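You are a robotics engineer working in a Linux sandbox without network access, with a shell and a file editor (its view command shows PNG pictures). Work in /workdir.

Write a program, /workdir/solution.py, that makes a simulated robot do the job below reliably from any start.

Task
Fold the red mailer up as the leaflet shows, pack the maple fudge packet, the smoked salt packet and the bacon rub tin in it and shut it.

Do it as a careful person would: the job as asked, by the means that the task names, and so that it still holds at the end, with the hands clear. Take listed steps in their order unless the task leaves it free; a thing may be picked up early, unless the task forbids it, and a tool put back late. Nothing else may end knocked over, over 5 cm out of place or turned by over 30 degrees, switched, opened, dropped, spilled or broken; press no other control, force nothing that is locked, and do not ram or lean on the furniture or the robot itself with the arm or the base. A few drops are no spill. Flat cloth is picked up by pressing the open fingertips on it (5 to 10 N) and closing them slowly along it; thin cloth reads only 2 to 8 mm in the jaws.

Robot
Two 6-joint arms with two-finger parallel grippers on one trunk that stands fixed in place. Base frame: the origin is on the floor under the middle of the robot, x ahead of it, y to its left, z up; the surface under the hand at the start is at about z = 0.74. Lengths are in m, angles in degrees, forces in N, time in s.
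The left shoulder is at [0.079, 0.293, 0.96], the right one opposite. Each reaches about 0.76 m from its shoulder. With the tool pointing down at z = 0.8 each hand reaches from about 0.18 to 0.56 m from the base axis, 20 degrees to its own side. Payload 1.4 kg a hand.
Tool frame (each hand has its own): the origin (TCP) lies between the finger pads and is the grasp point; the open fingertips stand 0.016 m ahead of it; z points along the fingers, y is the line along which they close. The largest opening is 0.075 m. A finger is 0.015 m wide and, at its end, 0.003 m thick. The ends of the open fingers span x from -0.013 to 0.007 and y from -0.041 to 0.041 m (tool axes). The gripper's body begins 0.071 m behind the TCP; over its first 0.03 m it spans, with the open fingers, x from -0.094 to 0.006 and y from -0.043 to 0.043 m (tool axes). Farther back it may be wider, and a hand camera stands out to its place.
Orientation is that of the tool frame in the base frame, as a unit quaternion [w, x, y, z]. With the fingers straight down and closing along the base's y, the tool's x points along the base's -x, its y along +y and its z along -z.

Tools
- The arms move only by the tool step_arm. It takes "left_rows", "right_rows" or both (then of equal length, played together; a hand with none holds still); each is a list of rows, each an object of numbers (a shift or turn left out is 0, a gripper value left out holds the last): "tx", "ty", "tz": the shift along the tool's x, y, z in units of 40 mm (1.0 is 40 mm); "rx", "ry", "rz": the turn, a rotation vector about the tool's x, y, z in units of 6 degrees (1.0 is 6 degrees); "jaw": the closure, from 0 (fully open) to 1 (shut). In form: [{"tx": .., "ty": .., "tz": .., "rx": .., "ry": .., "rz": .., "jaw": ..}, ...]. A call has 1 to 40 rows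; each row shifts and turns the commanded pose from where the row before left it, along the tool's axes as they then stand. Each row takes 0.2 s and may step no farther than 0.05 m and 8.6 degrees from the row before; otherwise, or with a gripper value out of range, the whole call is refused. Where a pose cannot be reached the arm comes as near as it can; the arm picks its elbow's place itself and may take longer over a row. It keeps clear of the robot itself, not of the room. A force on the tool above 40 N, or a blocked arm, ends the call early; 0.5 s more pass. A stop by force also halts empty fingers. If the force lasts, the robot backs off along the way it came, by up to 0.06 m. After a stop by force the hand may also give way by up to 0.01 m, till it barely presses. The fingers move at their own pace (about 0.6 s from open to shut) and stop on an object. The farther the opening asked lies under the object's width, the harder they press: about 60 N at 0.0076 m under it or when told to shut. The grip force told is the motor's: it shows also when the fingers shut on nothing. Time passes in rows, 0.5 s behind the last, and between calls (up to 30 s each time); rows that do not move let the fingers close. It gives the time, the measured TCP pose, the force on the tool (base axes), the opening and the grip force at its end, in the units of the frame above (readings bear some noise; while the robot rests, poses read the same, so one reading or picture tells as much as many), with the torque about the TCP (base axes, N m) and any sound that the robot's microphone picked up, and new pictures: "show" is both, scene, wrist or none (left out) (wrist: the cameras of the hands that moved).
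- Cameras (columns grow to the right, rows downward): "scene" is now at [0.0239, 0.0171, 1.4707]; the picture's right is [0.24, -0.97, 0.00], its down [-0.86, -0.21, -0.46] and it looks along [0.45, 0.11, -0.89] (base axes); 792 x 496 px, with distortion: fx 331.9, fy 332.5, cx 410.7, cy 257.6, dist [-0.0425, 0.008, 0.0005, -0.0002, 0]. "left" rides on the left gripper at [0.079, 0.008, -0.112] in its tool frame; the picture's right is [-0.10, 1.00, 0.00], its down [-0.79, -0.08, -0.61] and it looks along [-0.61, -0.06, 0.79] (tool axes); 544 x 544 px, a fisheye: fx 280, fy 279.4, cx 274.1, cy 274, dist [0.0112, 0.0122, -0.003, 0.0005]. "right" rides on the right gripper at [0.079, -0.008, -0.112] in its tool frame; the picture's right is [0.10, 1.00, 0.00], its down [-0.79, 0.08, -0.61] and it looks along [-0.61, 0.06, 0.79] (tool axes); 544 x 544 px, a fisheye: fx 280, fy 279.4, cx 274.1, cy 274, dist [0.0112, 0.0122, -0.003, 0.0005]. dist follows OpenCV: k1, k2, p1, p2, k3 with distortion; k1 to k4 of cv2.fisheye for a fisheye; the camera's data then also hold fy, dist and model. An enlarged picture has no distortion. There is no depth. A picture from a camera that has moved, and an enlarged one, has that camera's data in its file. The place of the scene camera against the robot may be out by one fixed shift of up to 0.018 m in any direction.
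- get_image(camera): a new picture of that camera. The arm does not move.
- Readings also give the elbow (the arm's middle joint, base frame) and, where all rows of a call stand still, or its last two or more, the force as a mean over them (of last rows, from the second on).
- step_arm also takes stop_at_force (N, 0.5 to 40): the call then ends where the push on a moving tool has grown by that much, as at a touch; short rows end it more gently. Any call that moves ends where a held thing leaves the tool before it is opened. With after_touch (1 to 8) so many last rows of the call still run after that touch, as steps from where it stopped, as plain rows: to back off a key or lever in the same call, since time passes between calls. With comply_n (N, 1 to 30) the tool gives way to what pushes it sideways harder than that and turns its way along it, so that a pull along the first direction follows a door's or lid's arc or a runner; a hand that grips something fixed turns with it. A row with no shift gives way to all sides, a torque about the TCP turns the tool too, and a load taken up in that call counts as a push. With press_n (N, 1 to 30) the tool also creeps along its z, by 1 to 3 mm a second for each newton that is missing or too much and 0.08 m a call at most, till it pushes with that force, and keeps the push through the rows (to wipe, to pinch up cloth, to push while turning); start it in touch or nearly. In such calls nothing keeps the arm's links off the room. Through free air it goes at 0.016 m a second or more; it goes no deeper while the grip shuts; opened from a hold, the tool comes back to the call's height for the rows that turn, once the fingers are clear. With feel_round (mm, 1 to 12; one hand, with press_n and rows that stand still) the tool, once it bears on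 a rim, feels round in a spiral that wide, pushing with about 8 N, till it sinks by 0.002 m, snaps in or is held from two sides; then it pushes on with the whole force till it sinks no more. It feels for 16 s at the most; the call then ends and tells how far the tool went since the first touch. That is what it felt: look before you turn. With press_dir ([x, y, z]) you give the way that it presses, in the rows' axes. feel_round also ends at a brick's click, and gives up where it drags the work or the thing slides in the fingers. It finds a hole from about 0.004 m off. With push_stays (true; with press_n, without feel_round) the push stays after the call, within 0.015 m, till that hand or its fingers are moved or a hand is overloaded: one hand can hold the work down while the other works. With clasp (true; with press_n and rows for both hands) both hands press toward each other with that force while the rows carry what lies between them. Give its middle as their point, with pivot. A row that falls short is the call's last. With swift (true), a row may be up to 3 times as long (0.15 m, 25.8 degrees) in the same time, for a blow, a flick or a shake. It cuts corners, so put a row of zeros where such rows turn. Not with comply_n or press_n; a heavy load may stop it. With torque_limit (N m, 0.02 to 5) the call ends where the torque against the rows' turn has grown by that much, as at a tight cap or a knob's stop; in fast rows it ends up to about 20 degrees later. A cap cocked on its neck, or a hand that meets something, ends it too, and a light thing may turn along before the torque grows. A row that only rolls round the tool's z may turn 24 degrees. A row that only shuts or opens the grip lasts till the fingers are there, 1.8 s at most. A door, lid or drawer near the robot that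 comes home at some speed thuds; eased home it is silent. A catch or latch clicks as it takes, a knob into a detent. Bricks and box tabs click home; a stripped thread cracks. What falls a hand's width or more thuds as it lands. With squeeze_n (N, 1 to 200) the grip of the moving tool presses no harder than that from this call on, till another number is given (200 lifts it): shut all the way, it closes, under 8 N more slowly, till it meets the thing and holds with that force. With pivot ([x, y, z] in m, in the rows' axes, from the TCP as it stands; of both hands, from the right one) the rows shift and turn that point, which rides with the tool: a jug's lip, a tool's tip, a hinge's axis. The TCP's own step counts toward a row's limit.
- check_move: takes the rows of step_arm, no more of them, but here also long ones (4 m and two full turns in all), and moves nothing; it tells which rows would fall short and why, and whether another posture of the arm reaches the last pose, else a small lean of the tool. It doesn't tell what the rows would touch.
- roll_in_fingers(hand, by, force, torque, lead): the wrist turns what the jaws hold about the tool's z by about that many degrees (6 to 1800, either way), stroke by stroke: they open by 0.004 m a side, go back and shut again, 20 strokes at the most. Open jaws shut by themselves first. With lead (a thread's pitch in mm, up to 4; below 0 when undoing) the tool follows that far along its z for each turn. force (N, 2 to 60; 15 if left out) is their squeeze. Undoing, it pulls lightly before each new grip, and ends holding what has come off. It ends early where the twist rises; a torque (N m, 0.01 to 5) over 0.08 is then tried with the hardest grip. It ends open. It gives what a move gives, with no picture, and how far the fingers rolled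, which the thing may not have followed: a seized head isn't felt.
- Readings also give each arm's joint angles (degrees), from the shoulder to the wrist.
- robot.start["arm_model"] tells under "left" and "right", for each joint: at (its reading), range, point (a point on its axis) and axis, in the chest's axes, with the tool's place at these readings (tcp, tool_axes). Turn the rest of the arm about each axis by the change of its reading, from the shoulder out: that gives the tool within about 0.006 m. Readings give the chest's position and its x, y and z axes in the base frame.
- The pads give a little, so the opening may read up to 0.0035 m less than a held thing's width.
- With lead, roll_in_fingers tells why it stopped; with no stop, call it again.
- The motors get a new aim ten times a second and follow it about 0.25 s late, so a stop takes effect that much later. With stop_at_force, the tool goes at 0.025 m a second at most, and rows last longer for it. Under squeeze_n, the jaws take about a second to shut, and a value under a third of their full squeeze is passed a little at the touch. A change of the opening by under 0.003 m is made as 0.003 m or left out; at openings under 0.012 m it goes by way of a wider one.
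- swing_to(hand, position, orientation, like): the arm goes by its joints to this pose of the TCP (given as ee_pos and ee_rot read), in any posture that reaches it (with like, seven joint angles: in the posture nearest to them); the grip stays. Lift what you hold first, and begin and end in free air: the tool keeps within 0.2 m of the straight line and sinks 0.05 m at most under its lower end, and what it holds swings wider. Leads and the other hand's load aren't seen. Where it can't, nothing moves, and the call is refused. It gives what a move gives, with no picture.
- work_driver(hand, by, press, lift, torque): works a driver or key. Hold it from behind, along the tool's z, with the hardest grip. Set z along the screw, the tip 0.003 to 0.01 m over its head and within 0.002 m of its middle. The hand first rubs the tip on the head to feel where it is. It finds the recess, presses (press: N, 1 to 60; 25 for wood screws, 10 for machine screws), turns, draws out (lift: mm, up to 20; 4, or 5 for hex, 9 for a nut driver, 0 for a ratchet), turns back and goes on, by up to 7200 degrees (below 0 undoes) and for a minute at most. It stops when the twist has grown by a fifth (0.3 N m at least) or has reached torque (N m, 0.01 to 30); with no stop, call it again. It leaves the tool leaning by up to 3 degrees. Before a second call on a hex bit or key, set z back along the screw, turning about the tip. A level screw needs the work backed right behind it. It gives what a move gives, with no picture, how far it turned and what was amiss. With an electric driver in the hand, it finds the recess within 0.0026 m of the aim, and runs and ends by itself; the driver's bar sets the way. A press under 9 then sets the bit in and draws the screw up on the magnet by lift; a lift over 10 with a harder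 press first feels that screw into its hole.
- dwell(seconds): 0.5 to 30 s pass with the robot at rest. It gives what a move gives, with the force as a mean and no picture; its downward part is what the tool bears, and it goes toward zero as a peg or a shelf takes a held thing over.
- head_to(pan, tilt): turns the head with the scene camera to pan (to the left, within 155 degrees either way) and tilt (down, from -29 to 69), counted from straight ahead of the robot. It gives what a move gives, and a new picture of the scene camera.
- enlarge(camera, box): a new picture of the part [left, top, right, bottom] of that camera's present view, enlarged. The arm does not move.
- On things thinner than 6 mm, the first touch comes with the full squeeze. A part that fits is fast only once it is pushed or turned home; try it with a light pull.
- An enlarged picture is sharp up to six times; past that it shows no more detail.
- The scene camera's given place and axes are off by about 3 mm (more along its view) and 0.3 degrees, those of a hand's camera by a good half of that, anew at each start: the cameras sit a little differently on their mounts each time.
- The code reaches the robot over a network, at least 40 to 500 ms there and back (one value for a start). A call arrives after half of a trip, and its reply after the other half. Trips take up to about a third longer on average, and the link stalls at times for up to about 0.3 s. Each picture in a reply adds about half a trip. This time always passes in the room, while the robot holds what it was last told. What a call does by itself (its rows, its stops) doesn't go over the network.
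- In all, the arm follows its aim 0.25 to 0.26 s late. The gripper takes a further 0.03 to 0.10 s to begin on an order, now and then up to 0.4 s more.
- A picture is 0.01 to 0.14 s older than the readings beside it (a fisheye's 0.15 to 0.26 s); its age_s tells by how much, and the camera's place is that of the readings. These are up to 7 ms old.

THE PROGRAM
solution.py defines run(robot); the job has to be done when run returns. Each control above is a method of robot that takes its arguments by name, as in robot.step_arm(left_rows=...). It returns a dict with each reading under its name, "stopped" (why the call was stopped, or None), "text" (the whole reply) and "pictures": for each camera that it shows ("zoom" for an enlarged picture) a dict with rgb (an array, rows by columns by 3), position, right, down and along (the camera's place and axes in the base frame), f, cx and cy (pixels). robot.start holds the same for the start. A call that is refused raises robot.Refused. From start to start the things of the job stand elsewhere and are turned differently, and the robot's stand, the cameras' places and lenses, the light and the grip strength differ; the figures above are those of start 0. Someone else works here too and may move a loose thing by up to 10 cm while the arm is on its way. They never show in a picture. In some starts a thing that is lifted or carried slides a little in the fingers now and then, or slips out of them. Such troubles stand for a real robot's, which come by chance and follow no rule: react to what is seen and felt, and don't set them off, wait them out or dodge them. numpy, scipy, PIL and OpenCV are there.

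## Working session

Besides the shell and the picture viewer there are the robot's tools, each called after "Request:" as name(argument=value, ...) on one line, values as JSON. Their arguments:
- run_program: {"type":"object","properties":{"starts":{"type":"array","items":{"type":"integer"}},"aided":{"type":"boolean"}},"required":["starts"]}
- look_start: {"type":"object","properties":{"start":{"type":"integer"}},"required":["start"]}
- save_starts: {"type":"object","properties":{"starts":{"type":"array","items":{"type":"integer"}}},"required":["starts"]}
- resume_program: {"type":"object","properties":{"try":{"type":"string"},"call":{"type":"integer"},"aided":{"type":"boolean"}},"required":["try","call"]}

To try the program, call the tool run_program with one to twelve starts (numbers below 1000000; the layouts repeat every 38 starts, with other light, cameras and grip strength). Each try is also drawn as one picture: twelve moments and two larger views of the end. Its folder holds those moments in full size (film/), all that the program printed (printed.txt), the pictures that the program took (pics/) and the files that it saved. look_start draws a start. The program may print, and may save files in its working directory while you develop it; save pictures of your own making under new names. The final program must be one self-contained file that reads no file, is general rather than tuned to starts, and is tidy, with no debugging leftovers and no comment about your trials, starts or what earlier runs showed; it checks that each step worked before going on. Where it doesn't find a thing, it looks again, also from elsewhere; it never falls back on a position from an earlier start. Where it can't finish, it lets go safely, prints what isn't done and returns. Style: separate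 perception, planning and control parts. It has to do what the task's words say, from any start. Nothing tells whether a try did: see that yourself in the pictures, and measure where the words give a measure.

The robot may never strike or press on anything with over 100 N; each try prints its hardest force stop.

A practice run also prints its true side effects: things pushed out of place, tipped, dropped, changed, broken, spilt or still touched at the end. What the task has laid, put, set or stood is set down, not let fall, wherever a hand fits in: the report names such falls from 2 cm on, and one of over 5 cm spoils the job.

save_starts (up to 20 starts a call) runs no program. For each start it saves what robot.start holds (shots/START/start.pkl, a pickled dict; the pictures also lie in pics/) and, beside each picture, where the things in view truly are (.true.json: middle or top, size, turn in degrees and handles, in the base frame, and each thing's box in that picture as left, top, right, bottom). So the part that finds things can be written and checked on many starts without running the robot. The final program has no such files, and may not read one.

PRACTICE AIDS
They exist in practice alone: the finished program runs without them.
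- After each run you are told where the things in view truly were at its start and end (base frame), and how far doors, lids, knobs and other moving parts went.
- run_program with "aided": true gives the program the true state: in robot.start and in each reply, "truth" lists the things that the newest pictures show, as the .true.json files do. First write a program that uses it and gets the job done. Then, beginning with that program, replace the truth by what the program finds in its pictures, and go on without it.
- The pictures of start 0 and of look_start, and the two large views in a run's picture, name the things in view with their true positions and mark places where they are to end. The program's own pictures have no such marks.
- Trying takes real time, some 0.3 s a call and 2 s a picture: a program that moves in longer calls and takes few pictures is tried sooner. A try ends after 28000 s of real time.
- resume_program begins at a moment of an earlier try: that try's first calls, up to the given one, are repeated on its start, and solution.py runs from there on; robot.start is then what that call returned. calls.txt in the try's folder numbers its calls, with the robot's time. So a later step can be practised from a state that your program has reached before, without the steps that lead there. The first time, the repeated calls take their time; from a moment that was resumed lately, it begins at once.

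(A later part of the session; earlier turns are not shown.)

```bash
cd /workdir/dev; cat src/00_head.py src/10_model.py src/20_control.py
```

```text
"""Folds the red mailer, packs the two packets and the tin in it and shuts it.

Lengths are in millimetres, angles in degrees and forces in newtons. The world frame is the
robot's base frame, lifted to the table top. The mailer's frame lies under the middle of its
bottom, with x to the right, y toward the lid and z up. A hand's frame is the tool frame, moved
to the ends of the fingers.
"""
import contextlib
import itertools
import re

import cv2
import numpy as np
from scipy.spatial import cKDTree
from scipy.spatial.transform import Rotation

HANDS = ("left", "right")
TABLE_HEIGHT = 740.0
X, Y, Z = np.eye(3)


class Failure(Exception):
    """The job cannot be finished."""


class Setback(Failure):
    """A step went wrong and may be tried again."""


# ==========================================================================================
# Geometry
# ==========================================================================================

def vec(*values):
    return np.array(values, float)


def norm(v):
    return float(np.linalg.norm(v))


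def unit(v):
    return np.asarray(v, float) / norm(v)


def sin(degrees):
    return np.sin(np.radians(degrees))


def cos(degrees):
    return np.cos(np.radians(degrees))


def tan(degrees):
    return np.tan(np.radians(degrees))


def wrap(degrees):
    return (degrees + 180.0) % 360.0 - 180.0


def bearing(v):
    return float(np.degrees(np.arctan2(v[1], v[0])))


def steps(first, last, size):
    """Values from first to last, at most `size` apart."""
    return np.linspace(first, last, int(abs(last - first) / size + 0.999) + 1)


def between(keys, at):
    """Interpolates in a table that maps numbers to tuples."""
    return [float(np.interp(at, list(keys), column)) for column in zip(*keys.values())]


def cross(a, b):
    return a[..., [1, 2, 0]] * b[..., [2, 0, 1]] - a[..., [2, 0, 1]] * b[..., [1, 2, 0]]


def skew(v):
    return np.array([[0.0, -v[2], v[1]], [v[2], 0.0, -v[0]], [-v[1], v[0], 0.0]])


def rot_exp(w):
    """Rotation matrix of a rotation vector in radians."""
    angle = float(np.sqrt(w[0] * w[0] + w[1] * w[1] + w[2] * w[2]))
    if angle < 1e-12:
        return np.eye(3)
    k = skew(np.asarray(w) / angle)
    return np.eye(3) + np.sin(angle) * k + (1 - np.cos(angle)) * (k @ k)


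def rot_log(R):
    """Rotation vector in radians of a rotation matrix."""
    v = np.array([R[2, 1] - R[1, 2], R[0, 2] - R[2, 0], R[1, 0] - R[0, 1]]) / 2
    sine, cosine = norm(v), (np.trace(R) - 1) / 2
    if cosine < -0.99:
        return Rotation.from_matrix(R).as_rotvec()
    return v if sine < 1e-9 else v * np.arctan2(sine, cosine) / sine


def turn(axis, degrees):
    return rot_exp(unit(axis) * np.radians(degrees))


def world_point(metres):
    """A point given in the robot's base frame, in the world frame."""
    return np.asarray(metres, float) * 1000 - TABLE_HEIGHT * Z


class Pose:
    """A rigid frame: origin p and axes R."""

    def __init__(self, p=(0, 0, 0), R=None):
        self.p = np.asarray(p, float)
        self.R = np.eye(3) if R is None else R

    @staticmethod
    def flat(x, y, yaw):
        return Pose((x, y, 0), turn(Z, yaw))

    @staticmethod
    def hinged(point, axis, degrees):
        """The motion that turns about an axis through a point."""
        R = turn(axis, degrees)
        return Pose(point - R @ point, R)

    @property
    def yaw(self):
        return bearing(self.R[:, 0])

    def __matmul__(self, other):
        return Pose(self.p + self.R @ other.p, self.R @ other.R)

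    def __call__(self, points):
        return np.asarray(points, float) @ self.R.T + self.p

    def inverse(self):
        return Pose(-self.R.T @ self.p, self.R.T)

    def shifted(self, shift):
        return Pose(self.p + shift, self.R)

    def nudged(self, twist):
        """Shifted by twist[:3] and turned about its own origin by twist[3:] (radians)."""
        return Pose(self.p + twist[:3], rot_exp(twist[3:]) @ self.R)

    def twist_to(self, other):
        return np.r_[other.p - self.p, rot_log(other.R @ self.R.T)]


WORLD = Pose()


# ==========================================================================================
# Models of the mailer and of the robot
# ==========================================================================================

CARD = 2.6
CREASE_TORQUE = 1.8  # N mm for each mm of a crease that is being bent
LEFT, RIGHT = -1, 1
SIDE_NAME = {LEFT: "left", RIGHT: "right"}


class Panel:
    """A stiff part of the blank: its outline as it lies flat, and the crease that carries it."""

    def __init__(self, parent, hinge, outward, outline):
        self.parent = parent
        self.hinge = vec(*hinge, CARD / 2)
        self.outward = vec(*outward, 0)
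        self.axis = cross(self.outward, Z)
        outline = np.array(outline, float)
        if np.sum(outline[:, 0] * np.roll(outline[:, 1], -1) - outline[:, 1] * np.roll(outline[:, 0], -1)) < 0:
            outline = outline[::-1]
        self.outline = np.c_[outline, np.full(len(outline), CARD / 2)]
        self.torque = CREASE_TORQUE * np.ptp(self.outline @ self.axis)


def mailer_panels():
    """The panels of the blank, each after the one that it hangs on."""
    def across(half):
        return half + [(-x, y) for x, y in half[::-1] if x]

    def along(half):
        return half + [(x, -y) for x, y in half[::-1]]

    panels = {
        "bottom": Panel(None, (0, 0), (1, 0), across([(98.3, -56.5), (98.3, 56.5)])),
        "front wall": Panel("bottom", (0, -56.5), (0, -1), across(
            [(0, -108.5), (6, -110.5), (9.5, -115), (10, -119), (95.3, -119), (95.3, -56.5)])),
        "back wall": Panel("bottom", (0, 56.5), (0, 1), across([(95.3, 56.5), (95.3, 119.6)])),
        "lid": Panel("back wall", (0, 119.6), (0, 1), across([(87.6, 119.6), (87.6, 229.3)])),
        "tuck flap": Panel("lid", (0, 229.3), (0, 1), across(
            [(82.7, 229.3), (82.7, 263), (81, 271.5), (76.3, 278.7), (69, 283.5), (60.7, 285.2)])),
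    }
    ear = [(95, 59.5), (143.5, 59.5), (147.5, 63.5), (147.5, 101.7), (122.5, 115.3), (95, 117.3)]
    wing = [(87.3, 121.5), (97, 123), (106, 127.5), (115, 134), (124, 143.5), (141.3, 168),
            (141.3, 203), (87.3, 222)]
    right_half = {
        "front ear": ("front wall", (95, -88), [(x, -y) for x, y in ear]),
        "back ear": ("back wall", (95, 88), ear),
        "outer wall": ("bottom", (98.3, 0), along([(98.3, 58), (161.4, 58)])),
        "wall top": ("outer wall", (161.4, 0), along([(161.4, 54), (168.1, 54)])),
        "inner wall": ("wall top", (168.1, 0), along([(168.1, 53.7), (230.4, 50.8)])),
        "lid wing": ("lid", (87.3, 175), wing),
    }
    for side, prefix in SIDE_NAME.items():
        for name, (parent, hinge, outline) in right_half.items():
            parent = f"{prefix} {parent}" if parent in right_half else parent
            panels[f"{prefix} {name}"] = Panel(parent, (side * hinge[0], hinge[1]), (side, 0),
                                               [(side * x, y) for x, y in outline])
    return panels


PANELS = mailer_panels()
CREASES = [name for name in PANELS if name != "bottom"]


def part(side, name):
    return f"{SIDE_NAME[side]} {name}"


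def hangs_on(name, creases):
    """Whether one of these creases carries the panel."""
    return name is not None and (name in creases or hangs_on(PANELS[name].parent, creases))


def fold(angles):
    """For each panel, the motion that takes it from the flat blank to its folded place."""
    motions = {"bottom": Pose()}
    for name in CREASES:
        panel, angle = PANELS[name], angles.get(name, 0.0)
        motions[name] = motions[panel.parent]
        if angle:
            motions[name] = motions[name] @ Pose.hinged(panel.hinge, panel.axis, angle)
    return motions


class Item:
    """A thing to be packed. Its frame lies under its middle, with x along its length."""

    HEIGHT = 18.0

    def __init__(self, name, length, width, tint):
        self.name, self.length, self.width, self.tint = name, length, width, vec(*tint)
        self.round = length == width
        if self.round:
            corners = [(cos(angle), sin(angle), 0) for angle in range(0, 360, 15)]
        else:
            corners = [(1, 1, 0), (-1, 1, 0), (-1, -1, 0), (1, -1, 0)]
        self.outline = np.array(corners) * vec(length / 2, width / 2, 0)

    def nearest_alike(self, place, other):
        """The same place, counted so that it is turned least against the other."""
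        swing = 0 if self.round else (place.yaw - other.yaw + 90) % 180 - 90
        return Pose(place.p, turn(Z, other.yaw + swing))


FUDGE = Item("maple fudge packet", 78, 40, (0.3, -1.5))
SALT = Item("smoked salt packet", 66, 40, (-0.45, 0.45))
TIN = Item("bacon rub tin", 49, 49, (-0.6, -0.35))
ITEMS = (FUDGE, SALT, TIN)


class Chain:
    """Kinematics of one arm as its motors read it. Joint angles are in radians."""

    JOINTS = [0, 1, 3, 4, 5, 6]
    FINGER_END = 16.0

    def __init__(self, model, chest):
        self.q0 = np.radians(model["at"])[self.JOINTS]
        self.limits = np.radians(model["range"])[self.JOINTS]
        self.points = chest(np.array(model["point"])[self.JOINTS] * 1000)
        self.axes = np.array([chest.R @ unit(model["axis"][i]) for i in self.JOINTS])
        axes = Rotation.from_matrix(np.array(model["tool_axes"]).T).as_matrix()
        self.hand = chest @ Pose(np.array(model["tcp"]) * 1000, axes) @ Pose(self.FINGER_END * Z)
        self._k = np.array([skew(axis) for axis in self.axes])
        self._kk = self._k @ self._k

    def links(self, q):
        """The hand's pose, and a point on each joint's axis with the axis itself."""
        d = (q - self.q0)[:, None, None]
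        turns = np.eye(3) + np.sin(d) * self._k + (1 - np.cos(d)) * self._kk
        R, t = np.eye(3), np.zeros(3)
        axes, points = np.empty((6, 3)), np.empty((6, 3))
        for i in range(6):
            axes[i], points[i] = R @ self.axes[i], R @ self.points[i] + t
            R = R @ turns[i]
            t = points[i] - R @ self.points[i]
        return Pose(t, R) @ self.hand, points, axes

    def forward(self, q):
        """The hand's pose and its Jacobian."""
        hand, points, axes = self.links(q)
        return hand, np.vstack([cross(axes, hand.p - points).T, axes.T])

    def inverse(self, goal, q, forward=None, margin=0.0):
        """The joint angles that come nearest to the goal from the guess q, and the miss."""
        forward = forward or self.forward
        weight = vec(1, 1, 1, 100, 100, 100)
        low, high = self.limits[:, 0] + margin, self.limits[:, 1] - margin
        q = np.clip(q, low, high)
        for _ in range(40):
            hand, J = forward(q)
            error, J = hand.twist_to(goal) * weight, J * weight[:, None]
            slope = J.T @ error
            J = J * ~((q <= low) & (slope < 0) | (q >= high) & (slope > 0))
            step = np.linalg.solve(J.T @ J + (10 + 2 * norm(error)) * np.eye(6), J.T @ error)
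            size = np.abs(step).max()
            if size < 2e-5:
                break
            q = np.clip(q + step * min(1.0, 0.4 / size), low, high)
        return q, norm(error)

    def guess(self, goal):
        """An elbow-up posture from which the inverse kinematics find the goal."""
        azimuth = np.radians(bearing(goal.p - self.points[0]))
        if self.axes[0][2] < 0:
            azimuth = -azimuth
        return np.r_[azimuth, np.radians([40, 85, 55, 90, 0])]


# ==========================================================================================
# Control
# ==========================================================================================

OPEN = 75.0


class Blocked(Setback):
    """The robot ended a motion early."""


class Way:
    """A point of a hand's path: its pose, its opening, and the force and torque that it is to exert."""

    def __init__(self, pose, force=(0, 0, 0), width=None, torque=(0, 0, 0)):
        self.pose, self.width = pose, width
        self.force, self.torque = np.asarray(force, float), np.asarray(torque, float)

    @property
    def load(self):
        return np.r_[self.force, self.torque]

    def seen_from(self, frame):
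        """The same way, given in the frame in which `frame` places this one's."""
        return Way(frame @ self.pose, frame.R @ self.force, self.width, frame.R @ self.torque)


class Arm:
    """One arm. It turns paths into rows that allow for its soft and sticky joints."""

    STIFFNESS = vec(80, 80, 80, 10, 10, 10) * 1000
    DEAD_BAND = np.radians([0.35, 1.5, 0.95, 0.8, 0.8, 0.8])
    LIMIT_MARGIN, MOST_BEND, MOST_LAG = np.radians(2.0), np.radians(13.5), 138.0
    STAND_CORNER = vec(164, 167)  # x and z, with the margin that the robot keeps from its stand
    FINGER_SPHERES = [(0, 1.5, -6, 8), (-4, 3, -17, 12), (-11, 4, -33, 18), (-6, 8, -55, 17), (-34, 8, -58, 22),
                      (-12, 10, -76, 21), (-42, 10, -78, 21), (-72, 10, -80, 21)]
    GRIPPER_SPHERES = [(x, y, -102, 27) for x in (-16, -44, -72) for y in (-22, 22)] + [
        (-44, 0, -135, 36), (-44, 0, -170, 36), (15, 0, -138, 15), (38, 0, -138, 15), (60, 0, -138, 15),
        (89, 0, -140, 24)]

    def __init__(self, name, start):
        self.name = name
        chest = Pose(world_point(start["chest position"]), np.array(start["chest axes"]).T)
        self.chain = Chain(start["arm_model"][name], chest)
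        self.joint_offsets, self.stand = np.zeros(6), Pose()
        self.bands = np.array([self.DEAD_BAND, self.DEAD_BAND])
        self.read(start)
        self.restart()
        self.width_sent = self.width

    def read(self, reply):
        w, x, y, z = reply[f"{self.name}_ee_rot"]
        tool = Pose(world_point(reply[f"{self.name}_ee_pos"]), Rotation.from_quat([x, y, z, w]).as_matrix())
        self.reading = tool @ Pose(Chain.FINGER_END * Z)
        joints = np.radians(reply[f"{self.name}_joint angles"])[Chain.JOINTS]
        self.q = self.chain.inverse(self.reading, joints)[0]
        self.width = reply[f"{self.name}_width"] * 1000
        self.sensed_force = np.array(reply[f"{self.name}_contact_force"], float)

    def restart(self):
        """Take the pose that is read as the one that is commanded."""
        self.aim, self.aim_q, self.goal_q = self.reading, self.q, self.q
        self.heading, self.load = np.zeros(6), np.zeros(6)

    def forward(self, q):
        """The hand's true pose at these joint readings, and its Jacobian."""
        hand, J = self.chain.forward(q + self.joint_offsets)
        return self.stand @ hand, J

    @property
    def pose(self):
        return self.forward(self.q)[0]

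    @property
    def goal(self):
        return self.forward(self.goal_q)[0]

    def solve(self, pose, q=None):
        """Joint readings for a true pose, and by how much they miss it."""
        return self.chain.inverse(pose, self.chain.guess(pose) if q is None else q, self.forward, self.LIMIT_MARGIN)

    def spheres(self, q=None, width=None, upper_arm=True):
        """Centres and radii of spheres that cover the arm and its gripper."""
        hand, points, axes = self.chain.links((self.q if q is None else q) + self.joint_offsets)
        half = (self.width if width is None else width) / 2
        gripper = [(x, side * (half + y), z, r) for side in (-1, 1) for x, y, z, r in self.FINGER_SPHERES]
        gripper = np.array(gripper + self.GRIPPER_SPHERES)
        motor = points[4] + 30 * axes[4] * np.sign((points[4] - points[5]) @ axes[4])
        centres, radii = [hand(gripper[:, :3]), motor], [gripper[:, 3], [38]]
        for joint, count, radius in ((1, 6 * upper_arm, 50), (2, 7, 44), (3, 2, 40), (4, 2, 38)):
            centres.append(np.linspace(points[joint], points[joint + 1], count))
            radii.append(np.full(count, radius))
        return self.stand(np.vstack(centres)), np.concatenate(radii)

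    def bend(self, q, load):
        """How far a load at the hand bends each joint."""
        return self.chain.forward(q)[1].T @ load / self.STIFFNESS

    def strain(self, q, bend):
        """The share that this bend has of the most that the robot allows."""
        lag = self.chain.forward(q + bend)[0].p - self.chain.forward(q)[0].p
        return max(np.abs(bend).max() / self.MOST_BEND, norm(lag) / self.MOST_LAG)

    def stand_gap(self, q, width):
        """How far the robot reckons the arm to be from its stand, and the direction away from that."""
        centres, radii = self.spheres(q - self.joint_offsets, width, upper_arm=False)
        beyond = self.stand.inverse()(centres)[:, [0, 2]] - self.STAND_CORNER
        beyond = np.maximum(beyond, np.minimum(beyond.max(1), 0)[:, None])
        gaps = np.where(beyond.max(1) > 0, np.hypot(*beyond.T), beyond.max(1)) - radii
        x, z = beyond[gaps.argmin()]
        return gaps.min(), unit(vec(x, 0, z)) if max(x, z) > 0 else X

    def ease(self, ways, least=0.0):
        """How far the ways stay from the arm's limits, in about degrees; no use going on under `least`."""
        ease, q = 30.0, None
        for way in ways:
            q, miss = self.solve(way.pose, q)
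            joints, (low, high) = np.degrees(q), np.degrees(self.chain.limits).T
            ease = min(ease, (joints - low).min() - 2, (high - joints).min() - 2, (joints[2] - 22) / 2, 146 - joints[2],
                       80 - abs(joints[4] - 90), self.stand_gap(q, way.width)[0] / 2 + 3, 30 - 30 * miss)
            if way.load.any():
                bend = self.bend(q, way.load)
                ease = min(ease, 62 - 54 * self.strain(q, bend), self.stand_gap(q + bend, way.width)[0] / 2 + 12)
            if ease < least:
                break
        return ease

    def rows_along(self, ways, step, swing):
        """For each way, the rows of a straight line to it, at most `step` mm and `swing` degrees each."""
        legs, pose, load, width = [], self.goal, self.load, self.width_sent
        for way in ways:
            twist, end_width = pose.twist_to(way.pose), width if way.width is None else way.width
            ramp = 2 if norm(load[:3]) < 1 and norm(way.force) > 9 else 1  # meet the work slowly
            count = int(max(norm(twist[:3]) / step, np.degrees(norm(twist[3:])) / swing,
                            ramp * norm(way.force - load[:3]) / 4.5, abs(end_width - width) / 25) + 0.99) or 1
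            rows = []
            for share in np.arange(1, count + 1) / count:
                q = self.solve(pose.nudged(twist * share), self.goal_q)[0]
                rows += self._rows_to(q, load + (way.load - load) * share ** ramp, max(width, end_width))
                self._set_width(rows[-1], width + (end_width - width) * share, share == 1)
            legs.append(rows)
            pose, load, width = way.pose, way.load, end_width
        return legs

    def rows_by_joints(self, ways, step, swing):
        """Rows for a journey through free air, on which the joints turn evenly."""
        rows, width = [], max(self.width_sent, ways[-1].width or 0)
        for way in ways:
            first, last = self.goal_q, self.solve(way.pose)[0]
            shift = norm(way.pose.p - self.goal.p)
            count = int(max(shift / step, np.degrees(np.abs(last - first).max()) / swing)) + 1
            for share in np.arange(1, count + 1) / count:
                rows += self._rows_to(first + (last - first) * share, way.load, width)
        if ways[-1].width is not None:
            self._set_width(rows[0], ways[-1].width, True)
        return rows

    def _set_width(self, row, width, exact):
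        if abs(width - self.width_sent) > (0.01 if exact else 3.5):
            self.width_sent = width
            row["jaw"] = float(np.clip(1 - width / OPEN, 0, 1))

    def _rows_to(self, q, load, width):
        """Aim beyond q by the joints' dead bands and by what the load bends them, but clear of the stand."""
        self.heading = np.clip(self.heading + (q - self.goal_q) / np.radians(0.15), -1, 1)
        self.goal_q, self.load = q, load
        bend = self.bend(q, load)
        aim_q = q + bend / max(self.strain(q, bend), 1) + self.heading * np.where(self.heading > 0, *self.bands)
        gap, away = self.stand_gap(aim_q, width)
        if gap < 0:
            aim_q = self.chain.inverse(self.chain.forward(aim_q)[0].shifted(-gap * away), aim_q)[0]
        self.aim_q = np.clip(aim_q, *self.chain.limits.T)
        aim = self.chain.forward(self.aim_q)[0]
        to_tool = Pose(-Chain.FINGER_END * Z)
        change = (self.aim @ to_tool).inverse() @ aim @ to_tool
        self.aim = aim
        spin = rot_log(change.R)
        count = int(max(norm(change.p) / 49, np.degrees(norm(spin)) / 8.5)) + 1
        rows = []
        for i in range(count):
            shift = rot_exp(spin * i / count).T @ change.p
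            values = np.r_[shift / 40, np.degrees(spin) / 6] / count
            rows.append(dict(zip(("tx", "ty", "tz", "rx", "ry", "rz"), values.tolist())))
        return rows

    def learn_dead_bands(self):
        """At rest in free air, each joint trails its aim by its dead band."""
        trail = (self.aim_q - self.q) * self.heading
        for i in np.flatnonzero(np.abs(self.heading) == 1):
            band = self.bands[int(self.heading[i] < 0)]
            band[i] += 0.6 * (np.clip(trail[i], 0.2 * self.DEAD_BAND[i], 2 * self.DEAD_BAND[i]) - band[i])


class Body:
    """The robot: moves the two arms together and keeps their readings."""

    def __init__(self, robot):
        self.robot = robot
        self.arms = {name: Arm(name, robot.start) for name in HANDS}
        self.clicks = 0

    def move(self, hand, ways, step=12.0, swing=5.0, rest=1, **options):
        """Lead a hand in straight lines along its ways, then rest for some rows.

        Card that gives way between the fingers makes the robot stop as for a lost hold. The hand then goes on.
        """
        for _ in range(5):
            legs = self.arms[hand].rows_along(ways, step, swing)
            played = self._play(hand, sum(legs, []) + [{}] * rest, **options)
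            if played is None:
                return
            ways = ways[min(np.searchsorted(np.cumsum([len(leg) for leg in legs]), played), len(ways) - 1):]
        raise Blocked("the card does not follow the fingers")

    def travel(self, hand, ways):
        """Take a hand through free air along its ways."""
        if self._play(hand, self.arms[hand].rows_by_joints(ways, 35.0, 7.0) + [{}] * 2) is not None:
            raise Blocked("something went out of the fingers")
        self.arms[hand].learn_dead_bands()

    def wait(self, seconds):
        self._note(self.robot.dwell(seconds=seconds))

    def _play(self, hand, rows, **options):
        """Play rows. If the robot stops them for a lost hold, tell how many it has played."""
        for first in range(0, len(rows), 40):
            reply = self.robot.step_arm(**{f"{hand}_rows": rows[first:first + 40]}, **options)
            self._note(reply)
            if reply["stopped"]:
                self._restart(hand)
                lost = re.search(r"row (\d+).*left the tool", reply["stopped"])
                if lost:
                    return first + int(lost[1])
                raise Blocked(reply["stopped"])
            if f"{hand} hand out of reach" in reply["text"]:
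                self._command_anew(hand, reply)
                raise Blocked(f"the {hand} hand fell short")
        return None

    def _command_anew(self, hand, reply):
        """Where a hand fell short, the robot has changed its command: set that to the pose that is read."""
        self.arms[hand].restart()
        with contextlib.suppress(self.robot.Refused):
            self._note(self.robot.swing_to(hand=hand, position=reply[f"{hand}_ee_pos"],
                                           orientation=reply[f"{hand}_ee_rot"], like=reply[f"{hand}_joint angles"]))

    def _restart(self, hand):
        """A stop leaves both arms slack where they are. If the other was holding, it takes up its load again."""
        arm, other = sorted(self.arms.values(), key=lambda arm: arm.name != hand)
        hold = Way(other.goal, other.load[:3], None, other.load[3:])
        arm.restart()
        other.restart()
        arm.width_sent = arm.width
        if hold.load.any():
            self.move(other.name, [hold])

    def _note(self, reply):
        self.clicks += sum(line.count("click") for line in reply["text"].splitlines() if line.startswith("heard"))
        for arm in self.arms.values():
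            arm.read(reply)
```

```bash
cd /workdir/dev; cat src/40_paths.py; cat devtail.py
```

```text
# ==========================================================================================
# Planning: paths of the hands in the mailer's frame
# ==========================================================================================

def stance(side, inward, forward, camera):
    """Axes of a hand that comes from one side and points down, leaning inward and toward the lid.

    The bearing of its camera is counted from straight outward toward the lid.
    """
    z = unit(vec(-side * tan(inward), tan(forward), -1))
    x = vec(side * cos(camera), sin(camera), 0)
    x = unit(x - Z * (x @ z) / z[2])
    return np.stack([x, cross(z, x), z], 1)


def finger_edges():
    """Points on the long edges of one finger, whose inner face lies at y = 0."""
    back = np.arange(0, 60.1, 0.5)
    slant, thickness = np.interp(back, [0, 27, 60], [-5.5, -28, -56]), np.interp(back, [0, 27, 60], [3, 7, 19])
    return np.vstack([np.c_[x + 0 * back, y + 0 * back, -back] for x in (6.5, slant) for y in (0, thickness)])


FINGER = finger_edges()
SHUT_FINGERS = np.vstack([FINGER, FINGER * [1, -1, 1]])


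def one_finger(R, toward, width):
    """The edges of that finger of an open hand which lies toward a direction, and its end."""
    flip = vec(1, np.sign(R[:, 1] @ toward), 1)
    return (FINGER + width / 2 * Y) * flip, width / 2 * Y * flip


def standing_on(point, R):
    """The pose in which the lowest corner of the fingers' ends touches the height of a point."""
    return Pose(point - Z * (SHUT_FINGERS @ R[2]).min(), R)


def push(name, angles, spot, R, sense=1, finger=(SHUT_FINGERS, np.zeros(3)), crease=None, effort=1.0):
    """The way in which a fingertip bears on a spot of a panel and bends a crease.

    With sense 1 the finger is on the panel's outer face and folds it up, with -1 on its inner face.
    """
    motions, (edges, end) = fold(angles), finger
    motion, crease = motions[name], crease or name
    spot = vec(*spot, CARD / 2)
    local = (edges - end) @ R.T @ motion.R + spot
    depth = (sense * (local[inside_outline(local, PANELS[name].outline), 2] - CARD / 2)).max() + CARD / 2
    normal = sense * motion.R[:, 2]
    lever = (spot - PANELS[crease].hinge) @ PANELS[crease].outward
    return Way(Pose(motion(spot) - depth * normal - R @ end, R), normal * effort * PANELS[crease].torque / lever)


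def slack(way, shift=(0, 0, 0), width=None):
    """The same way without its force, and shifted."""
    return Way(way.pose.shifted(np.asarray(shift, float)), width=way.width if width is None else width)


class FrontGrip:
    """Ways of a hand that closes across the front wall, at some x and with some lean along it."""

    DEPTH, LEAST_HOLD, HINGE = 62.5, 22.0, PANELS["front wall"].hinge

    def __init__(self, side, x, lean, camera, height=33.0):
        self.side, self.x, self.height, self.R = side, x, height, stance(camera, lean, 0, 0)
        self.corner = -(FINGER[:, [0, 2]] @ self.R[2, [0, 2]]).min()

    def bite(self, roll, span=OPEN, down=0.0, forward=0.0, lift=0.0, width=None):
        """One fingertip bears on the bottom; the other, `span` from it, lifts the wall by its edge."""
        rolled = turn(-X, roll - 2)
        tip, half = vec(self.x, -49, CARD + self.corner), rolled @ Y * span / 2
        near, far = vec(0, forward, -down), rolled @ Z * lift
        return Way(Pose(tip - half, rolled @ self.R), near + far, width, cross(half, near - far))

    def climb(self, first, roll, down):
        """The fingers close on the slanting wall and right it, one sliding up its inner face."""
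        held, rolled, ways = self.DEPTH * sin(first), turn(-X, roll), []
        for width in steps(self.DEPTH * cos(first), np.sqrt(max(self.LEAST_HOLD ** 2 - held ** 2, 0)), 5):
            angle = np.degrees(np.arctan2(held, width))
            offset = vec(self.x, width / 2 - self.DEPTH * cos(angle), self.DEPTH * sin(angle) + 1 + self.corner - held)
            ways.append(Way(Pose(self.HINGE + rolled @ offset, rolled @ self.R), -down * Z, max(width - 2, 0),
                            cross(rolled @ Y * width / 2, -down * Z) - X * PANELS["front wall"].torque))
        return ways

    def pinch(self, angle, down=0.0, width=None, height=None):
        """The fingers lie along the wall, their ends at the grip's height on it or at another."""
        rolled = turn(-X, angle - 90)
        torque = -X * PANELS["front wall"].torque * (angle > 95)
        return Way(Pose(self.HINGE + rolled @ vec(self.x, 0, height or self.height), rolled @ self.R), -down * Z, width, torque)


def front_grips():
    return [FrontGrip(*option) for option in itertools.product((LEFT, RIGHT), (-70, -32, 32, 70), (0, 15, 30), (-1, 1))]


class Fingertip:
    """Ways of a hand whose shut fingers stand on a point and come from some heading."""

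    def __init__(self, side, heading, lean, camera):
        self.side, self.R = side, turn(Z, heading) @ stance(RIGHT, lean, 0, camera)

    def way(self, point, force=(0, 0, 0)):
        return Way(standing_on(point, self.R), force, 0)


def fingertips():
    return [Fingertip(*option) for option in itertools.product((LEFT, RIGHT), range(0, 360, 30), (10, 35, 58), (-90, 90))]


class Grasp:
    """Ways of a hand that holds an item, in the item's frame. Its camera lies toward the heading."""

    def __init__(self, side, heading, lean, offset=0.0):
        self.side, self.heading = side, heading
        self.pose = Pose.flat(0, 0, heading) @ standing_on(vec(offset, 0, 3), stance(RIGHT, lean, 0, 0))

    def way(self, height=0.0, width=None, force=(0, 0, 0)):
        return Way(self.pose.shifted(height * Z), force, width)


# Where the items go in the mailer, in the order of packing.
SLOTS = {FUDGE: vec(-54, 4, CARD), TIN: vec(51, -5, CARD), SALT: vec(-4, 2, CARD)}


def headings(item):
    return range(0, 360, 30 if item.round else 180)


def packing_grasps(item):
    """Grasps that lean enough to pass between the front wall and the upright lid."""
    return [Grasp(side, heading, 26, SLOTS[item][1] + 7) for side in (LEFT, RIGHT) for heading in headings(item)]


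def packing_place(item, grasp, spot):
    """How an item is let down on a spot: beside a wall it leans a little, so that the fingers clear that."""
    tilt = -13 * spot[0] / 54
    return Pose(spot + item.width / 2 * abs(sin(tilt)) * Z, turn(Y, tilt) @ turn(Z, -90 - grasp.heading))


# How a hand stands while it swings an ear. The lid's wing hangs over a back ear, so that this
# takes two strokes: one from behind the wing and one from in front of it.
EAR_STANCES = {
    "front": {30: (30, 0, 0), 90: (30, 9, 0), 130: (30, 9, 0), 160: (30, 4, 0)},
    "back, flat": {0: (56, 0, -90)},
    "back": {40: (42, 30, 30), 70: (42, 22, 22), 125: (38, 25, 15), 160: (35, 30, 20)},
}


def ear_way(side, wall, stances, angles, angle):
    """The shut fingers swing an ear inward. A back ear is pushed low down, to spare its wall."""
    name, y = part(side, f"{wall} ear"), -92 if wall == "front" else np.interp(angle, [100, 140], [75, 69])
    return push(name, {**angles, name: angle}, (side * 135, y), stance(side, *between(stances, angle)), effort=0.65)


def outer_wall_way(side, angle):
    """The shut fingers lift a side's three panels by their far end."""
    x, *lean = between({10: (216, 52, 0), 45: (205, 52, 10), 90: (195, 35, 20)}, angle)
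    crease = part(side, "outer wall")
    return push(part(side, "inner wall"), {crease: angle}, (side * x, -8), stance(side, *lean, -90), crease=crease)


def roll_way(side, outer, roll):
    """One finger of the open hand rolls the inner wall over, while the other backs the outer wall."""
    inward, width, reach = between({0: (30, 40, 32), 60: (28, 60, 37), 90: (22, 68, 42), 115: (18, 58, 45),
                                    140: (12, 46, 48), 165: (5, 30, 54), 180: (2, 22, 55)}, roll)
    R = stance(side, inward, 27, -90)
    angles = {part(side, "outer wall"): outer, part(side, "wall top"): roll / 2, part(side, "inner wall"): roll / 2}
    way = push(part(side, "inner wall"), angles, (side * (168 + reach), -8), R, finger=one_finger(R, -side * X, width))
    backing = np.clip((roll - 90) / 30, 0, 1) * way.force[0] * X
    return Way(way.pose, way.force - backing, width)


def squeezing_way(side, width, down=0.0):
    """The fingers lie on the two faces of a rolled wall."""
    return Way(standing_on(vec(side * 95, -4, 18 - down / 3), stance(side, 0, 27, -90)), -down * Z, width)


def seating_way(side, y, down):
    """The ends of the shut fingers lie across the top of a rolled wall."""
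    return Way(standing_on(vec(side * 93, y, 68), stance(side, 0, 15, 0)), -down * Z, 0)


def wall_top_way(side):
    """The shut fingers stand on the top of a rolled wall."""
    R = stance(side, 38, 8, -90)
    heights = SHUT_FINGERS @ R[2]
    corner = SHUT_FINGERS[heights < heights.min() + 0.3].mean(0)
    return Way(Pose(vec(side * 95, -2, 66) - R @ corner, R), -18 * Z, 0)


def wing_way(side, angles, angle):
    """The shut fingers swing a wing of the upright lid inward."""
    name = part(side, "lid wing")
    lean = between({0: (55, 5, -35), 75: (48, 12, -10), 120: (38, 24, 5), 160: (32, 38, 0)}, angle)
    angles = {**angles, name: angle, "lid": angles["lid"] + 5 * cos(angle)}
    return push(name, angles, (side * 120, 161), stance(side, *lean), effort=np.interp(angle, [90, 140], [1, 0.55]))


def lid_pinch(side, name, angles, width=None, back=0.0):
    """The fingers lie on the two faces of the lid or the tuck flap, coming slantwise from one side."""
    x, y, lean = {"lid": (62, 185, 55), "tuck flap": (60, 252, 64)}[name]
    along, across = -vec(side * sin(lean), cos(lean), 0), -side * Z
    flat = Pose(vec(side * x, y, CARD / 2) - back * along, np.stack([cross(across, along), across, along], 1))
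    return Way(fold(angles)[name] @ flat, width=width)


def bending_way(side, name, angles, effort):
    """That pinch bends the panel's crease forward or backward, while a force spares the crease below it."""
    pose, panel = lid_pinch(side, name, angles).pose, PANELS[name]
    force = 1.1 * effort * panel.torque / norm(panel.hinge - PANELS[panel.parent].hinge) * Y
    crease = fold(angles)[name](panel.hinge) + pose.p[0] * X
    return Way(pose, force, None, effort * panel.torque * X + cross(crease - pose.p, force))


def closing_way(side, angles, lid, tuck, rest):
    """One finger of the open hand bends the tuck flap in; the other comes to bear on the lid's top."""
    angles, reach, width = {**angles, "lid": lid, "tuck flap": tuck}, 38, 43
    R = stance(side, *between({10: (28, 3), 22: (24, 5), 35: (20, 11), 48: (15, 14), 58: (12, 22), 67: (12, 32)}, lid), 0)
    way = push("tuck flap", angles, (0, 229.3 + reach), R, finger=one_finger(R, -Y, width))
    motions = fold(angles)
    point = motions["tuck flap"](vec(0, 229.3 + reach, 0))
    arms = [point - motions[name](PANELS[name].hinge) for name in ("lid", "tuck flap")]
    torques = [PANELS["lid"].torque * np.clip(lid / 10, 0, 1),
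               PANELS["tuck flap"].torque * np.clip((tuck - rest) / (0.85 * rest), 0, 1)]
    force = np.linalg.solve([[-arm[2], arm[1]] for arm in arms], torques)
    return Way(way.pose, vec(0, 0.7, 0.85) * vec(0, *force), width)


def lid_way(side, angles, lid, effort=1.0):
    """The far finger of the open hand presses the lid down."""
    R = stance(side, 12, np.interp(lid, [67, 90], [32, 20]), 0)
    way = push("lid", {**angles, "lid": lid}, (0, 191), R, finger=one_finger(R, Y, 68), effort=effort)
    return Way(way.pose, way.force, 68)


# ---------------------------------------------------------------- development harness
import os, sys, pickle, time, re, traceback, io
np.set_printoptions(precision=0, suppress=True, linewidth=200)
def variant(): return int(re.search(r'start(\d+)', os.path.basename(os.getcwd())).group(1)) // 38
def abbr(n): return ''.join(w[0] for w in n.split())
class Proxy:
    def __init__(s, robot):
        s._r, s.start, s.Refused, s.calls, s.truth, s.clock = robot, robot.start, robot.Refused, 0, {}, 0
        s._see(robot.start)
    def _see(s, r):
        s.clock = r.get('clock', s.clock)
        if 'left_width' in r: s.last = r
        if r.get('pictures'): s.fresh = set()
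        for t in r.get('truth', []): s.truth[t['name'].replace('red mailer ', '')] = t; s.fresh.add(t['name'].replace('red mailer ', ''))
    fresh = set()
    def __getattr__(s, n):
        f = getattr(s._r, n)
        def g(**kw):
            s.calls += 1; r = f(**kw); s._see(r)
            for l in r['text'].split('\n'):
                if re.search('sound|heard|leant|click|thud|out of reach', l): print('   TEXT', s.calls, l[:220])
            if r.get('stopped'): print('   STOPPED', s.calls, where(), r['stopped'][:70], r['left_contact_force'], r['right_contact_force'])
            if n in ('get_image', 'enlarge') and JOB:
                J = JOB[0]; d = dict(list(r['pictures'].values())[0]); d['rgb'] = cv2.imencode('.jpg', d['rgb'], [1, 97, cv2.IMWRITE_JPEG_SAMPLING_FACTOR, 0x111111])[1]
                pickle.dump(dict(camera=kw['camera'], data=d, state=state_of(J), truth=dict(s.truth), fresh=s.fresh, where=where()), open(f'p{s.calls:03d}.pkl', 'wb'))
            return r
        return g
def where():
    return '>'.join(f'{f.name}' for f in traceback.extract_stack() if hasattr(Job, f.name) and f.name not in ('achieve', '__init__') or hasattr(Hands, f.name) and f.name != '__init__')[-60:]
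JOB = []; MISSED = {}; AT = None
def state_of(J):
    o = dict(tipped=J.tracker.tipped, state=J.tracker.state.copy(), cover=J.tracker.cover.copy(), arms={}, calls=J.robot.calls)
    for h, a in J.body.arms.items():
        o['arms'][h] = {k: ((v.p, v.R) if isinstance(v, Pose) else v) for k, v in vars(a).items() if k != 'chain'}
    o['items'] = {i.name: (p.p, p.R) for i, p in J.sight.items.items()}
    return o
def set_state(J, o):
    J.tracker.state, J.tracker.cover, J.robot.calls, J.tracker.tipped = o['state'], o['cover'], o['calls'], o.get('tipped', False)
    for h, a in J.body.arms.items():
        for k, v in o['arms'][h].items(): setattr(a, k, Pose(*v) if isinstance(v, tuple) else v)
    J.sight.items = {i: Pose(*o['items'][i.name]) for i in ITEMS if i.name in o['items']}
    J.sight.table = Table.__new__(Table); vars(J.sight.table).update(o['table'])
    J.packed = set(ITEMS) if RESUME[1] in ('pack', 'wings', 'flaps') else set()
    J.hands.holder = o['holder']; J.hands.grip = J.HOLDING_GRIPS[o['holder']] if o['grip'] else None
def true_angles(J): return {n: t['now'] for n, t in J.robot.truth.items() if n in PANELS and 'now' in t}
SHOWN = {}
def say(J, tag): print(f'[{J.robot.calls} {J.robot.clock:.0f}s] {tag}')
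def changes(J):
    o = []
    for n, v in sorted(true_angles(J).items(), key=lambda t: CREASES.index(t[0])):
        if abs(v - SHOWN.get(n, 0)) > 2.5: SHOWN[n] = v; o.append(f'{abbr(n)}={v:.0f}')
    m = J.robot.truth.get('red mailer')
    if m:
        now = vec(m['centre'][0] * 1000, m['centre'][1] * 1000, m['yaw'], m['tilt'])
        if np.abs(now - SHOWN.get('place', 0)).max() > 3.5: SHOWN['place'] = now; o.append(f'at{now}')
    return ' '.join(o)
def note(J, tag):
    if J.robot.truth and J.sight.overview and NOTES:
        J.sight.mailer_picture()
        if J.tracker.angles['right inner wall'] > 50 and J.tracker.angles['left inner wall'] > 50:
            J.sight.close_up(J.tracker.place(np.array([[-70, -40, 90], [70, 30, 150.]])))
    P = J.tracker.place; s = ''
    for h, a in J.body.arms.items():
        e = P.R.T @ (a.pose.p - a.goal.p)
        if norm(e) > (13 if a.load[2] < -9 else 6): s += f' {h[0]}err{e}'
    say(J, f'  {tag}: {changes(J)}{s}')
def item_note(J, item):
    P = J.tracker.place.inverse() @ J.sight.items[item]; s = f'  {item.name} at {P.p[:2]} {P.yaw:.0f}'
    t, m = J.robot.truth.get(item.name), J.robot.truth.get('red mailer')
    if t and m and norm(P.p) < 120:
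        T = Pose.flat(m['centre'][0] * 1000, m['centre'][1] * 1000, m['yaw']).inverse() @ Pose.flat(t['centre'][0] * 1000, t['centre'][1] * 1000, t['yaw'])
        s += f' TRUE {T.p[:2]} {T.yaw:.0f} z{t["centre"][2] * 1000 - 740:.0f} tilt {t.get("tilt", 0):.0f}'
    say(J, s)
Job.note, Job.say, Job.item_note = note, say, item_note
_measure = Sight.measure
def measure(s, *creases):
    _measure(s, *creases); J = JOB[0]; T = true_angles(J)
    bad = [f'{abbr(n)}~{J.angle(n):.0f}' + (f'(TRUE {T[n]:.0f})' if n in J.robot.fresh and abs(J.angle(n) - T[n]) > 6 else '') for n in CREASES
           if n in creases or n in T and n in J.robot.fresh and abs(J.angle(n) - T[n]) > 9]
    c = changes(J)
    if bad or c: say(J, f'  measured {" ".join(bad)}{" tipped" * J.tracker.tipped} | {c}')
Sight.measure = measure
_check = Sight.check_item
def check_item(s, item, picture, *a):
    r = _check(s, item, picture, *a); J = JOB[0]
    if not r:
        print('   check_item failed', J.robot.calls, item.name, picture.camera, round(fit_item(picture, s.tracker.spheres(), item, s.items[item].p)[1], 2))
        t, m = J.robot.truth.get(item.name), J.robot.truth.get('red mailer')
        if t and m and picture.camera == 'scene' and norm(vec(*t['centre']) - m['centre']) < .085: print('   CHEAT'); return True
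    return r
Sight.check_item = check_item
_fit = Tracker.fit
def fit(s, p, *a):
    r = _fit(s, p, *a)
    if s.share < .6: print('   fit', JOB[0].robot.calls, p.camera, round(s.share, 2), where()[-30:])
    return r
Tracker.fit = fit
_solve = Arm.solve
def solve(s, pose, q=None):
    q, m = _solve(s, pose, q)
    if m > 3 and sys._getframe(1).f_code.co_name.startswith('rows') and MISSED.get(JOB[0].robot.calls, 0) + 10 < m + 9:
        MISSED[JOB[0].robot.calls] = m + 30; print('   MISS', s.name, round(m), pose.p.round(), np.degrees(q).round(), where()[-40:])
    return q, m
Arm.solve = solve
def checkpoint(J, name):
    pickle.dump(dict(state_of(J), start={k: v for k, v in J.first.items() if k != 'pictures'}, overview=J.sight.overview.data, truth=J.robot.truth, table=vars(J.sight.table),
                     holder=J.hands.holder, grip=J.hands.grip is not None), open(f'c_{name}.pkl', 'wb'))
    print('===', name, 'call', J.robot.calls)
def run(robot):
    sys.stdout = open('log.txt', 'w', buffering=1); t0 = time.time()
    robot = Proxy(robot); stages = list(STAGES)
    if RESUME:
        o = pickle.load(open(f'/workdir/runs/{RESUME[0]}/c_{RESUME[1]}.pkl', 'rb')); robot.start = o['start']; robot.truth = o['truth']
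    J = Job(robot); J.first = robot.start; JOB.append(J)
    if RESUME:
        set_state(J, o); J.sight.overview = Picture('scene', o['overview'])
        stages = stages[[n for n, f in stages].index(RESUME[1]) + 1:]
        if AT:
            p = pickle.load(open(f'/workdir/runs/{RESUME[0]}/p{AT:03d}.pkl', 'rb')); set_state(J, {**o, **p['state']}); robot.truth = p['truth']
    try:
        for n, f in stages:
            f(J); checkpoint(J, n)
            if n == STOP: break
    except Failure as e: print('FAILURE', e)
    except Exception: traceback.print_exc(file=sys.stdout)
    note(J, f'end real {time.time() - t0:.0f} cpu {time.process_time():.0f}')
```

```bash
cd /workdir/runs; for d in 056_start*; do echo "== $d"; grep -v 'lid pinched\|tuck pinched' $d/log.txt | grep -A3 ' pinched [0-9]' | grep -v '^--' | cut -c1-110 | head -14; done | head -120; ls /workdir/shots | head -3; ls /workdir/dev
```

```text
== 056_start305
[264 616s]   pinched 8.6: rwt=71 riw=109 rerr[-3. -7.  2.]
[267 620s]   stroked 8.6 z11:  rerr[  1. -13.  -3.]
   STOPPED 268 fold_side>squeeze_wall>move>move stopped in row 1 (right hand): the force on the tool passed it
While trying to fold the right side: stopped in row 1 (right hand): the force on the tool passed its limit at 
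[297 672s]   pinched 54.8: row=82 rwt=-0 riw=113 rerr[-15.  -8.  33.]
While trying to fold the right side: the wall is not rolled round the ears
   journey right 1 -2 [ 23. 172.]
[301 689s] fold the right side
[363 803s]   pinched 60.4:  rerr[-18.   9.  30.]
While trying to fold the right side: the wall is not rolled round the ears
   journey right 1 -2 [ 23. 171.]
[367 815s] fold the right side
[389 850s]   pinched 59.7: rwt=-1 at[404.  10. -87.   0.] rerr[-17.  -2.  17.]
While trying to fold the right side: the wall is not rolled round the ears
== 056_start309
[233 595s]   pinched 8.7: rwt=71 riw=110 rerr[-1. -9. -1.]
   TEXT 235 heard: click, click
[236 600s]   stroked 9.2 z0: rwt=84 riw=96 rerr[  2. -16. -14.]
[246 625s]   pressed 0 0: rwt=91 riw=89 rerr[ 3. -9. -9.]
[277 685s]   pinched 8.7: lwt=70 liw=110
[280 691s]   stroked 8.7 z15: 
[285 701s]   measured low~90 lwt~91(TRUE 70) liw~97(TRUE 106) | liw=106
   journey left 1 -10 [170.  36.]
[311 759s]   pinched 8.7: lwt=76 at[400.  -5. -88.   0.] lerr[6. 3. 3.]
[315 765s]   stroked 8.7 z17: 
   TEXT 316 heard: click, click
[323 782s]   pressed 0 0: lwt=90 liw=90 at[399.  -1. -87.   0.]
== 056_start310
[224 506s]   pinched 8.6: fw=90 row=90 rwt=71 riw=109 at[398.  -1. -92.   4.] rerr[-3. -9. -0.]
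   TEXT 226 heard: click, click
[227 510s]   stroked 9.5 z4: fw=86 rwt=82 riw=98 at[398.  -2. -92.   0.] rerr[ -0. -12. -10.]
[237 532s]   pressed 0 0: fw=90 rwt=90 riw=90
[266 579s]   pinched 8.6: lwt=70 liw=110 lerr[ 3. -7. -2.]
   TEXT 268 heard: click, click
[269 584s]   stroked 9.2 z2: fw=87 bw=89 lwt=84 liw=96 lerr[ -1. -12. -13.]
[280 606s]   pressed 0 0: fw=89 lwt=91 liw=90
== 056_start349
[243 654s]   pinched 8.7: rwt=71 riw=109
[246 661s]   stroked 8.7 z12: 
   STOPPED 247 fold_side>squeeze_wall>move>move stopped in row 2 (right hand): the force on the tool passed it
While trying to fold the right side: stopped in row 2 (right hand): the force on the tool passed its limit at 
[274 721s]   pinched 51.0: rwt=-2 riw=115 rlw=11 rerr[-18.  -3.  33.]
While trying to fold the right side: the wall is not rolled round the ears
   journey right 1 -2 [ 23. 172.]
[278 740s] fold the right side
[298 780s]   pinched 47.6: rbe=122 rwt=-9 riw=124 rerr[-15. -12.  29.]
While trying to fold the right side: the wall is not rolled round the ears
   journey right 1 -2 [ 23. 172.]
[302 799s] fold the right side
[342 885s]   pinched 50.5: rbe=132 rwt=-8 riw=121 rerr[-15. -15.  31.]
While trying to fold the right side: the wall is not rolled round the ears
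== 056_start350
[239 641s]   pinched 8.6: rwt=70 riw=110 rerr[-1. -6. -0.]
[242 648s]   stroked 8.6 z7:  rerr[  1. -16.  -7.]
   TEXT 243 heard: click, click
   STOPPED 243 fold_side>squeeze_wall>move>move stopped in row 1 (right hand): the force on the tool passed it
[280 730s]   pinched 8.6: low=90 lwt=70 liw=110 lerr[  1. -10.  -2.]
[283 736s]   stroked 8.6 z7:  lerr[ -0. -20.  -7.]
   STOPPED 284 fold_side>squeeze_wall>move>move stopped in row 1 (left hand): the force on the tool passed its
While trying to fold the left side: stopped in row 1 (left hand): the force on the tool passed its limit at 40
[305 779s]   pinched 8.6:  lerr[-0. -8. -4.] rerr[3. 0. 6.]
[309 786s]   stroked 8.6 z7:  lerr[ -2. -16.  -7.] rerr[3. 0. 6.]
   STOPPED 310 fold_side>squeeze_wall>move>move stopped in row 1 (left hand): the force on the tool passed its
While trying to fold the left side: stopped in row 1 (left hand): the force on the tool passed its limit at 40
[319 811s]   pinched 8.6: at[376. -32. -89.   0.]
[323 818s]   stroked 8.6 z9: 
== 056_start352
[262 643s]   pinched 8.6: rwt=70 riw=110 rerr[-3. -7. -4.]
   TEXT 264 heard: click, click
[265 649s]   stroked 9.2 z0: rwt=83 riw=97 rerr[  0.  -8. -13.]
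[275 672s]   pressed 0 0: bw=88 row=90 rwt=90 riw=91
[306 733s]   pinched 8.6: lwt=74 liw=106 lerr[ 3. -6. -0.]
   TEXT 308 heard: click, click
[309 738s]   stroked 9.2 z1: lwt=84 liw=97 lerr[ -1. -12. -12.]
[320 761s]   pressed 0 0: lwt=91 liw=90
== 056_start392
[245 616s]   pinched 8.5: rwt=70 riw=110 rerr[-3. -8. -7.]
[248 621s]   stroked 8.5 z8:  rerr[  1. -12.  -6.]
[253 631s]   measured row~90 riw~99(TRUE 109) | 
   journey right 1 -3 [170.  37.]
[275 687s]   pinched 8.5: 
[278 692s]   stroked 8.5 z13: 
   STOPPED 279 fold_side>squeeze_wall>move>move stopped in row 1 (right hand): the force on the tool passed it
While trying to fold the right side: stopped in row 1 (right hand): the force on the tool passed its limit at 
== 056_start393
[321 680s]   pinched 8.7: fw=89 rwt=79 riw=101 rerr[-6. -3.  1.]
   TEXT 323 heard: click, click
[324 684s]   stroked 8.7 z13: 
   STOPPED 325 fold_side>squeeze_wall>move>move stopped in row 2 (right hand): the force on the tool passed it
[360 745s]   pinched 8.7: low=90 lwt=76 liw=104 lerr[ 4. -7. -2.]
[363 750s]   stroked 8.7 z12: 
   TEXT 364 heard: click, click
   STOPPED 364 fold_side>squeeze_wall>move>move stopped in row 1 (left hand): the force on the tool passed its
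== 056_start394
[233 523s]   pinched 8.5: rwt=72 riw=108
   TEXT 235 heard: click, click
[236 528s]   stroked 9.2 z2: bw=87 rwt=86 riw=94 rerr[  1. -14. -13.]
[246 549s]   pressed 0 0: rwt=91 riw=90
[275 597s]   pinched 8.8: lwt=80 liw=100 lerr[ 2. -5.  3.]
[278 602s]   stroked 9.4 z2: lwt=86 liw=94 lerr[ -1.  -8. -13.]
[289 623s]   pressed 0 0: lwt=90 liw=89
=== side_l call 292
== 056_start421
== 056_start433
== 056_start434
0
1
10
base.py
bk.sh
build.sh
c1.py
c2.py
c3.py
c4.py
c5.py
c6.py
c7.py
ctl0.py
d1.py
d2.py
d3.py
devtail.py
e1.py
e2.py
e3.py
e54.py
e55.py
e56.py
e60.py
e61.py
ed1.py
ed2.py
ed3.py
f1.py
f2.py
f3.py
fit0.py
g1.py
geo.py
geom.py
k1.py
k10.py
k11.py
k12.py
k13.py
k14.py
k15.py
k16.py
k17.py
k18.py
k19.py
k2.py
k20.py
k21.py
k3.py
k4.py
k5.py
k6.py
k7.py
k8.py
k9.py
lg.sh
lib0.py
m0.txt
m1.txt
mk0.sh
mock.py
o1.txt
o2.txt
old
opt.py
probe_all.pkl
rect.py
res.pkl
sheet.py
src
st_a.py
st_probe.py
stages.py
sub.py
summ.py
t1.py
t2.py
top.py
v1.py
v2.py
v3.py
v4.py
vd.py
w1.py
x1.py
x2.py
x3.py
x4.py
```

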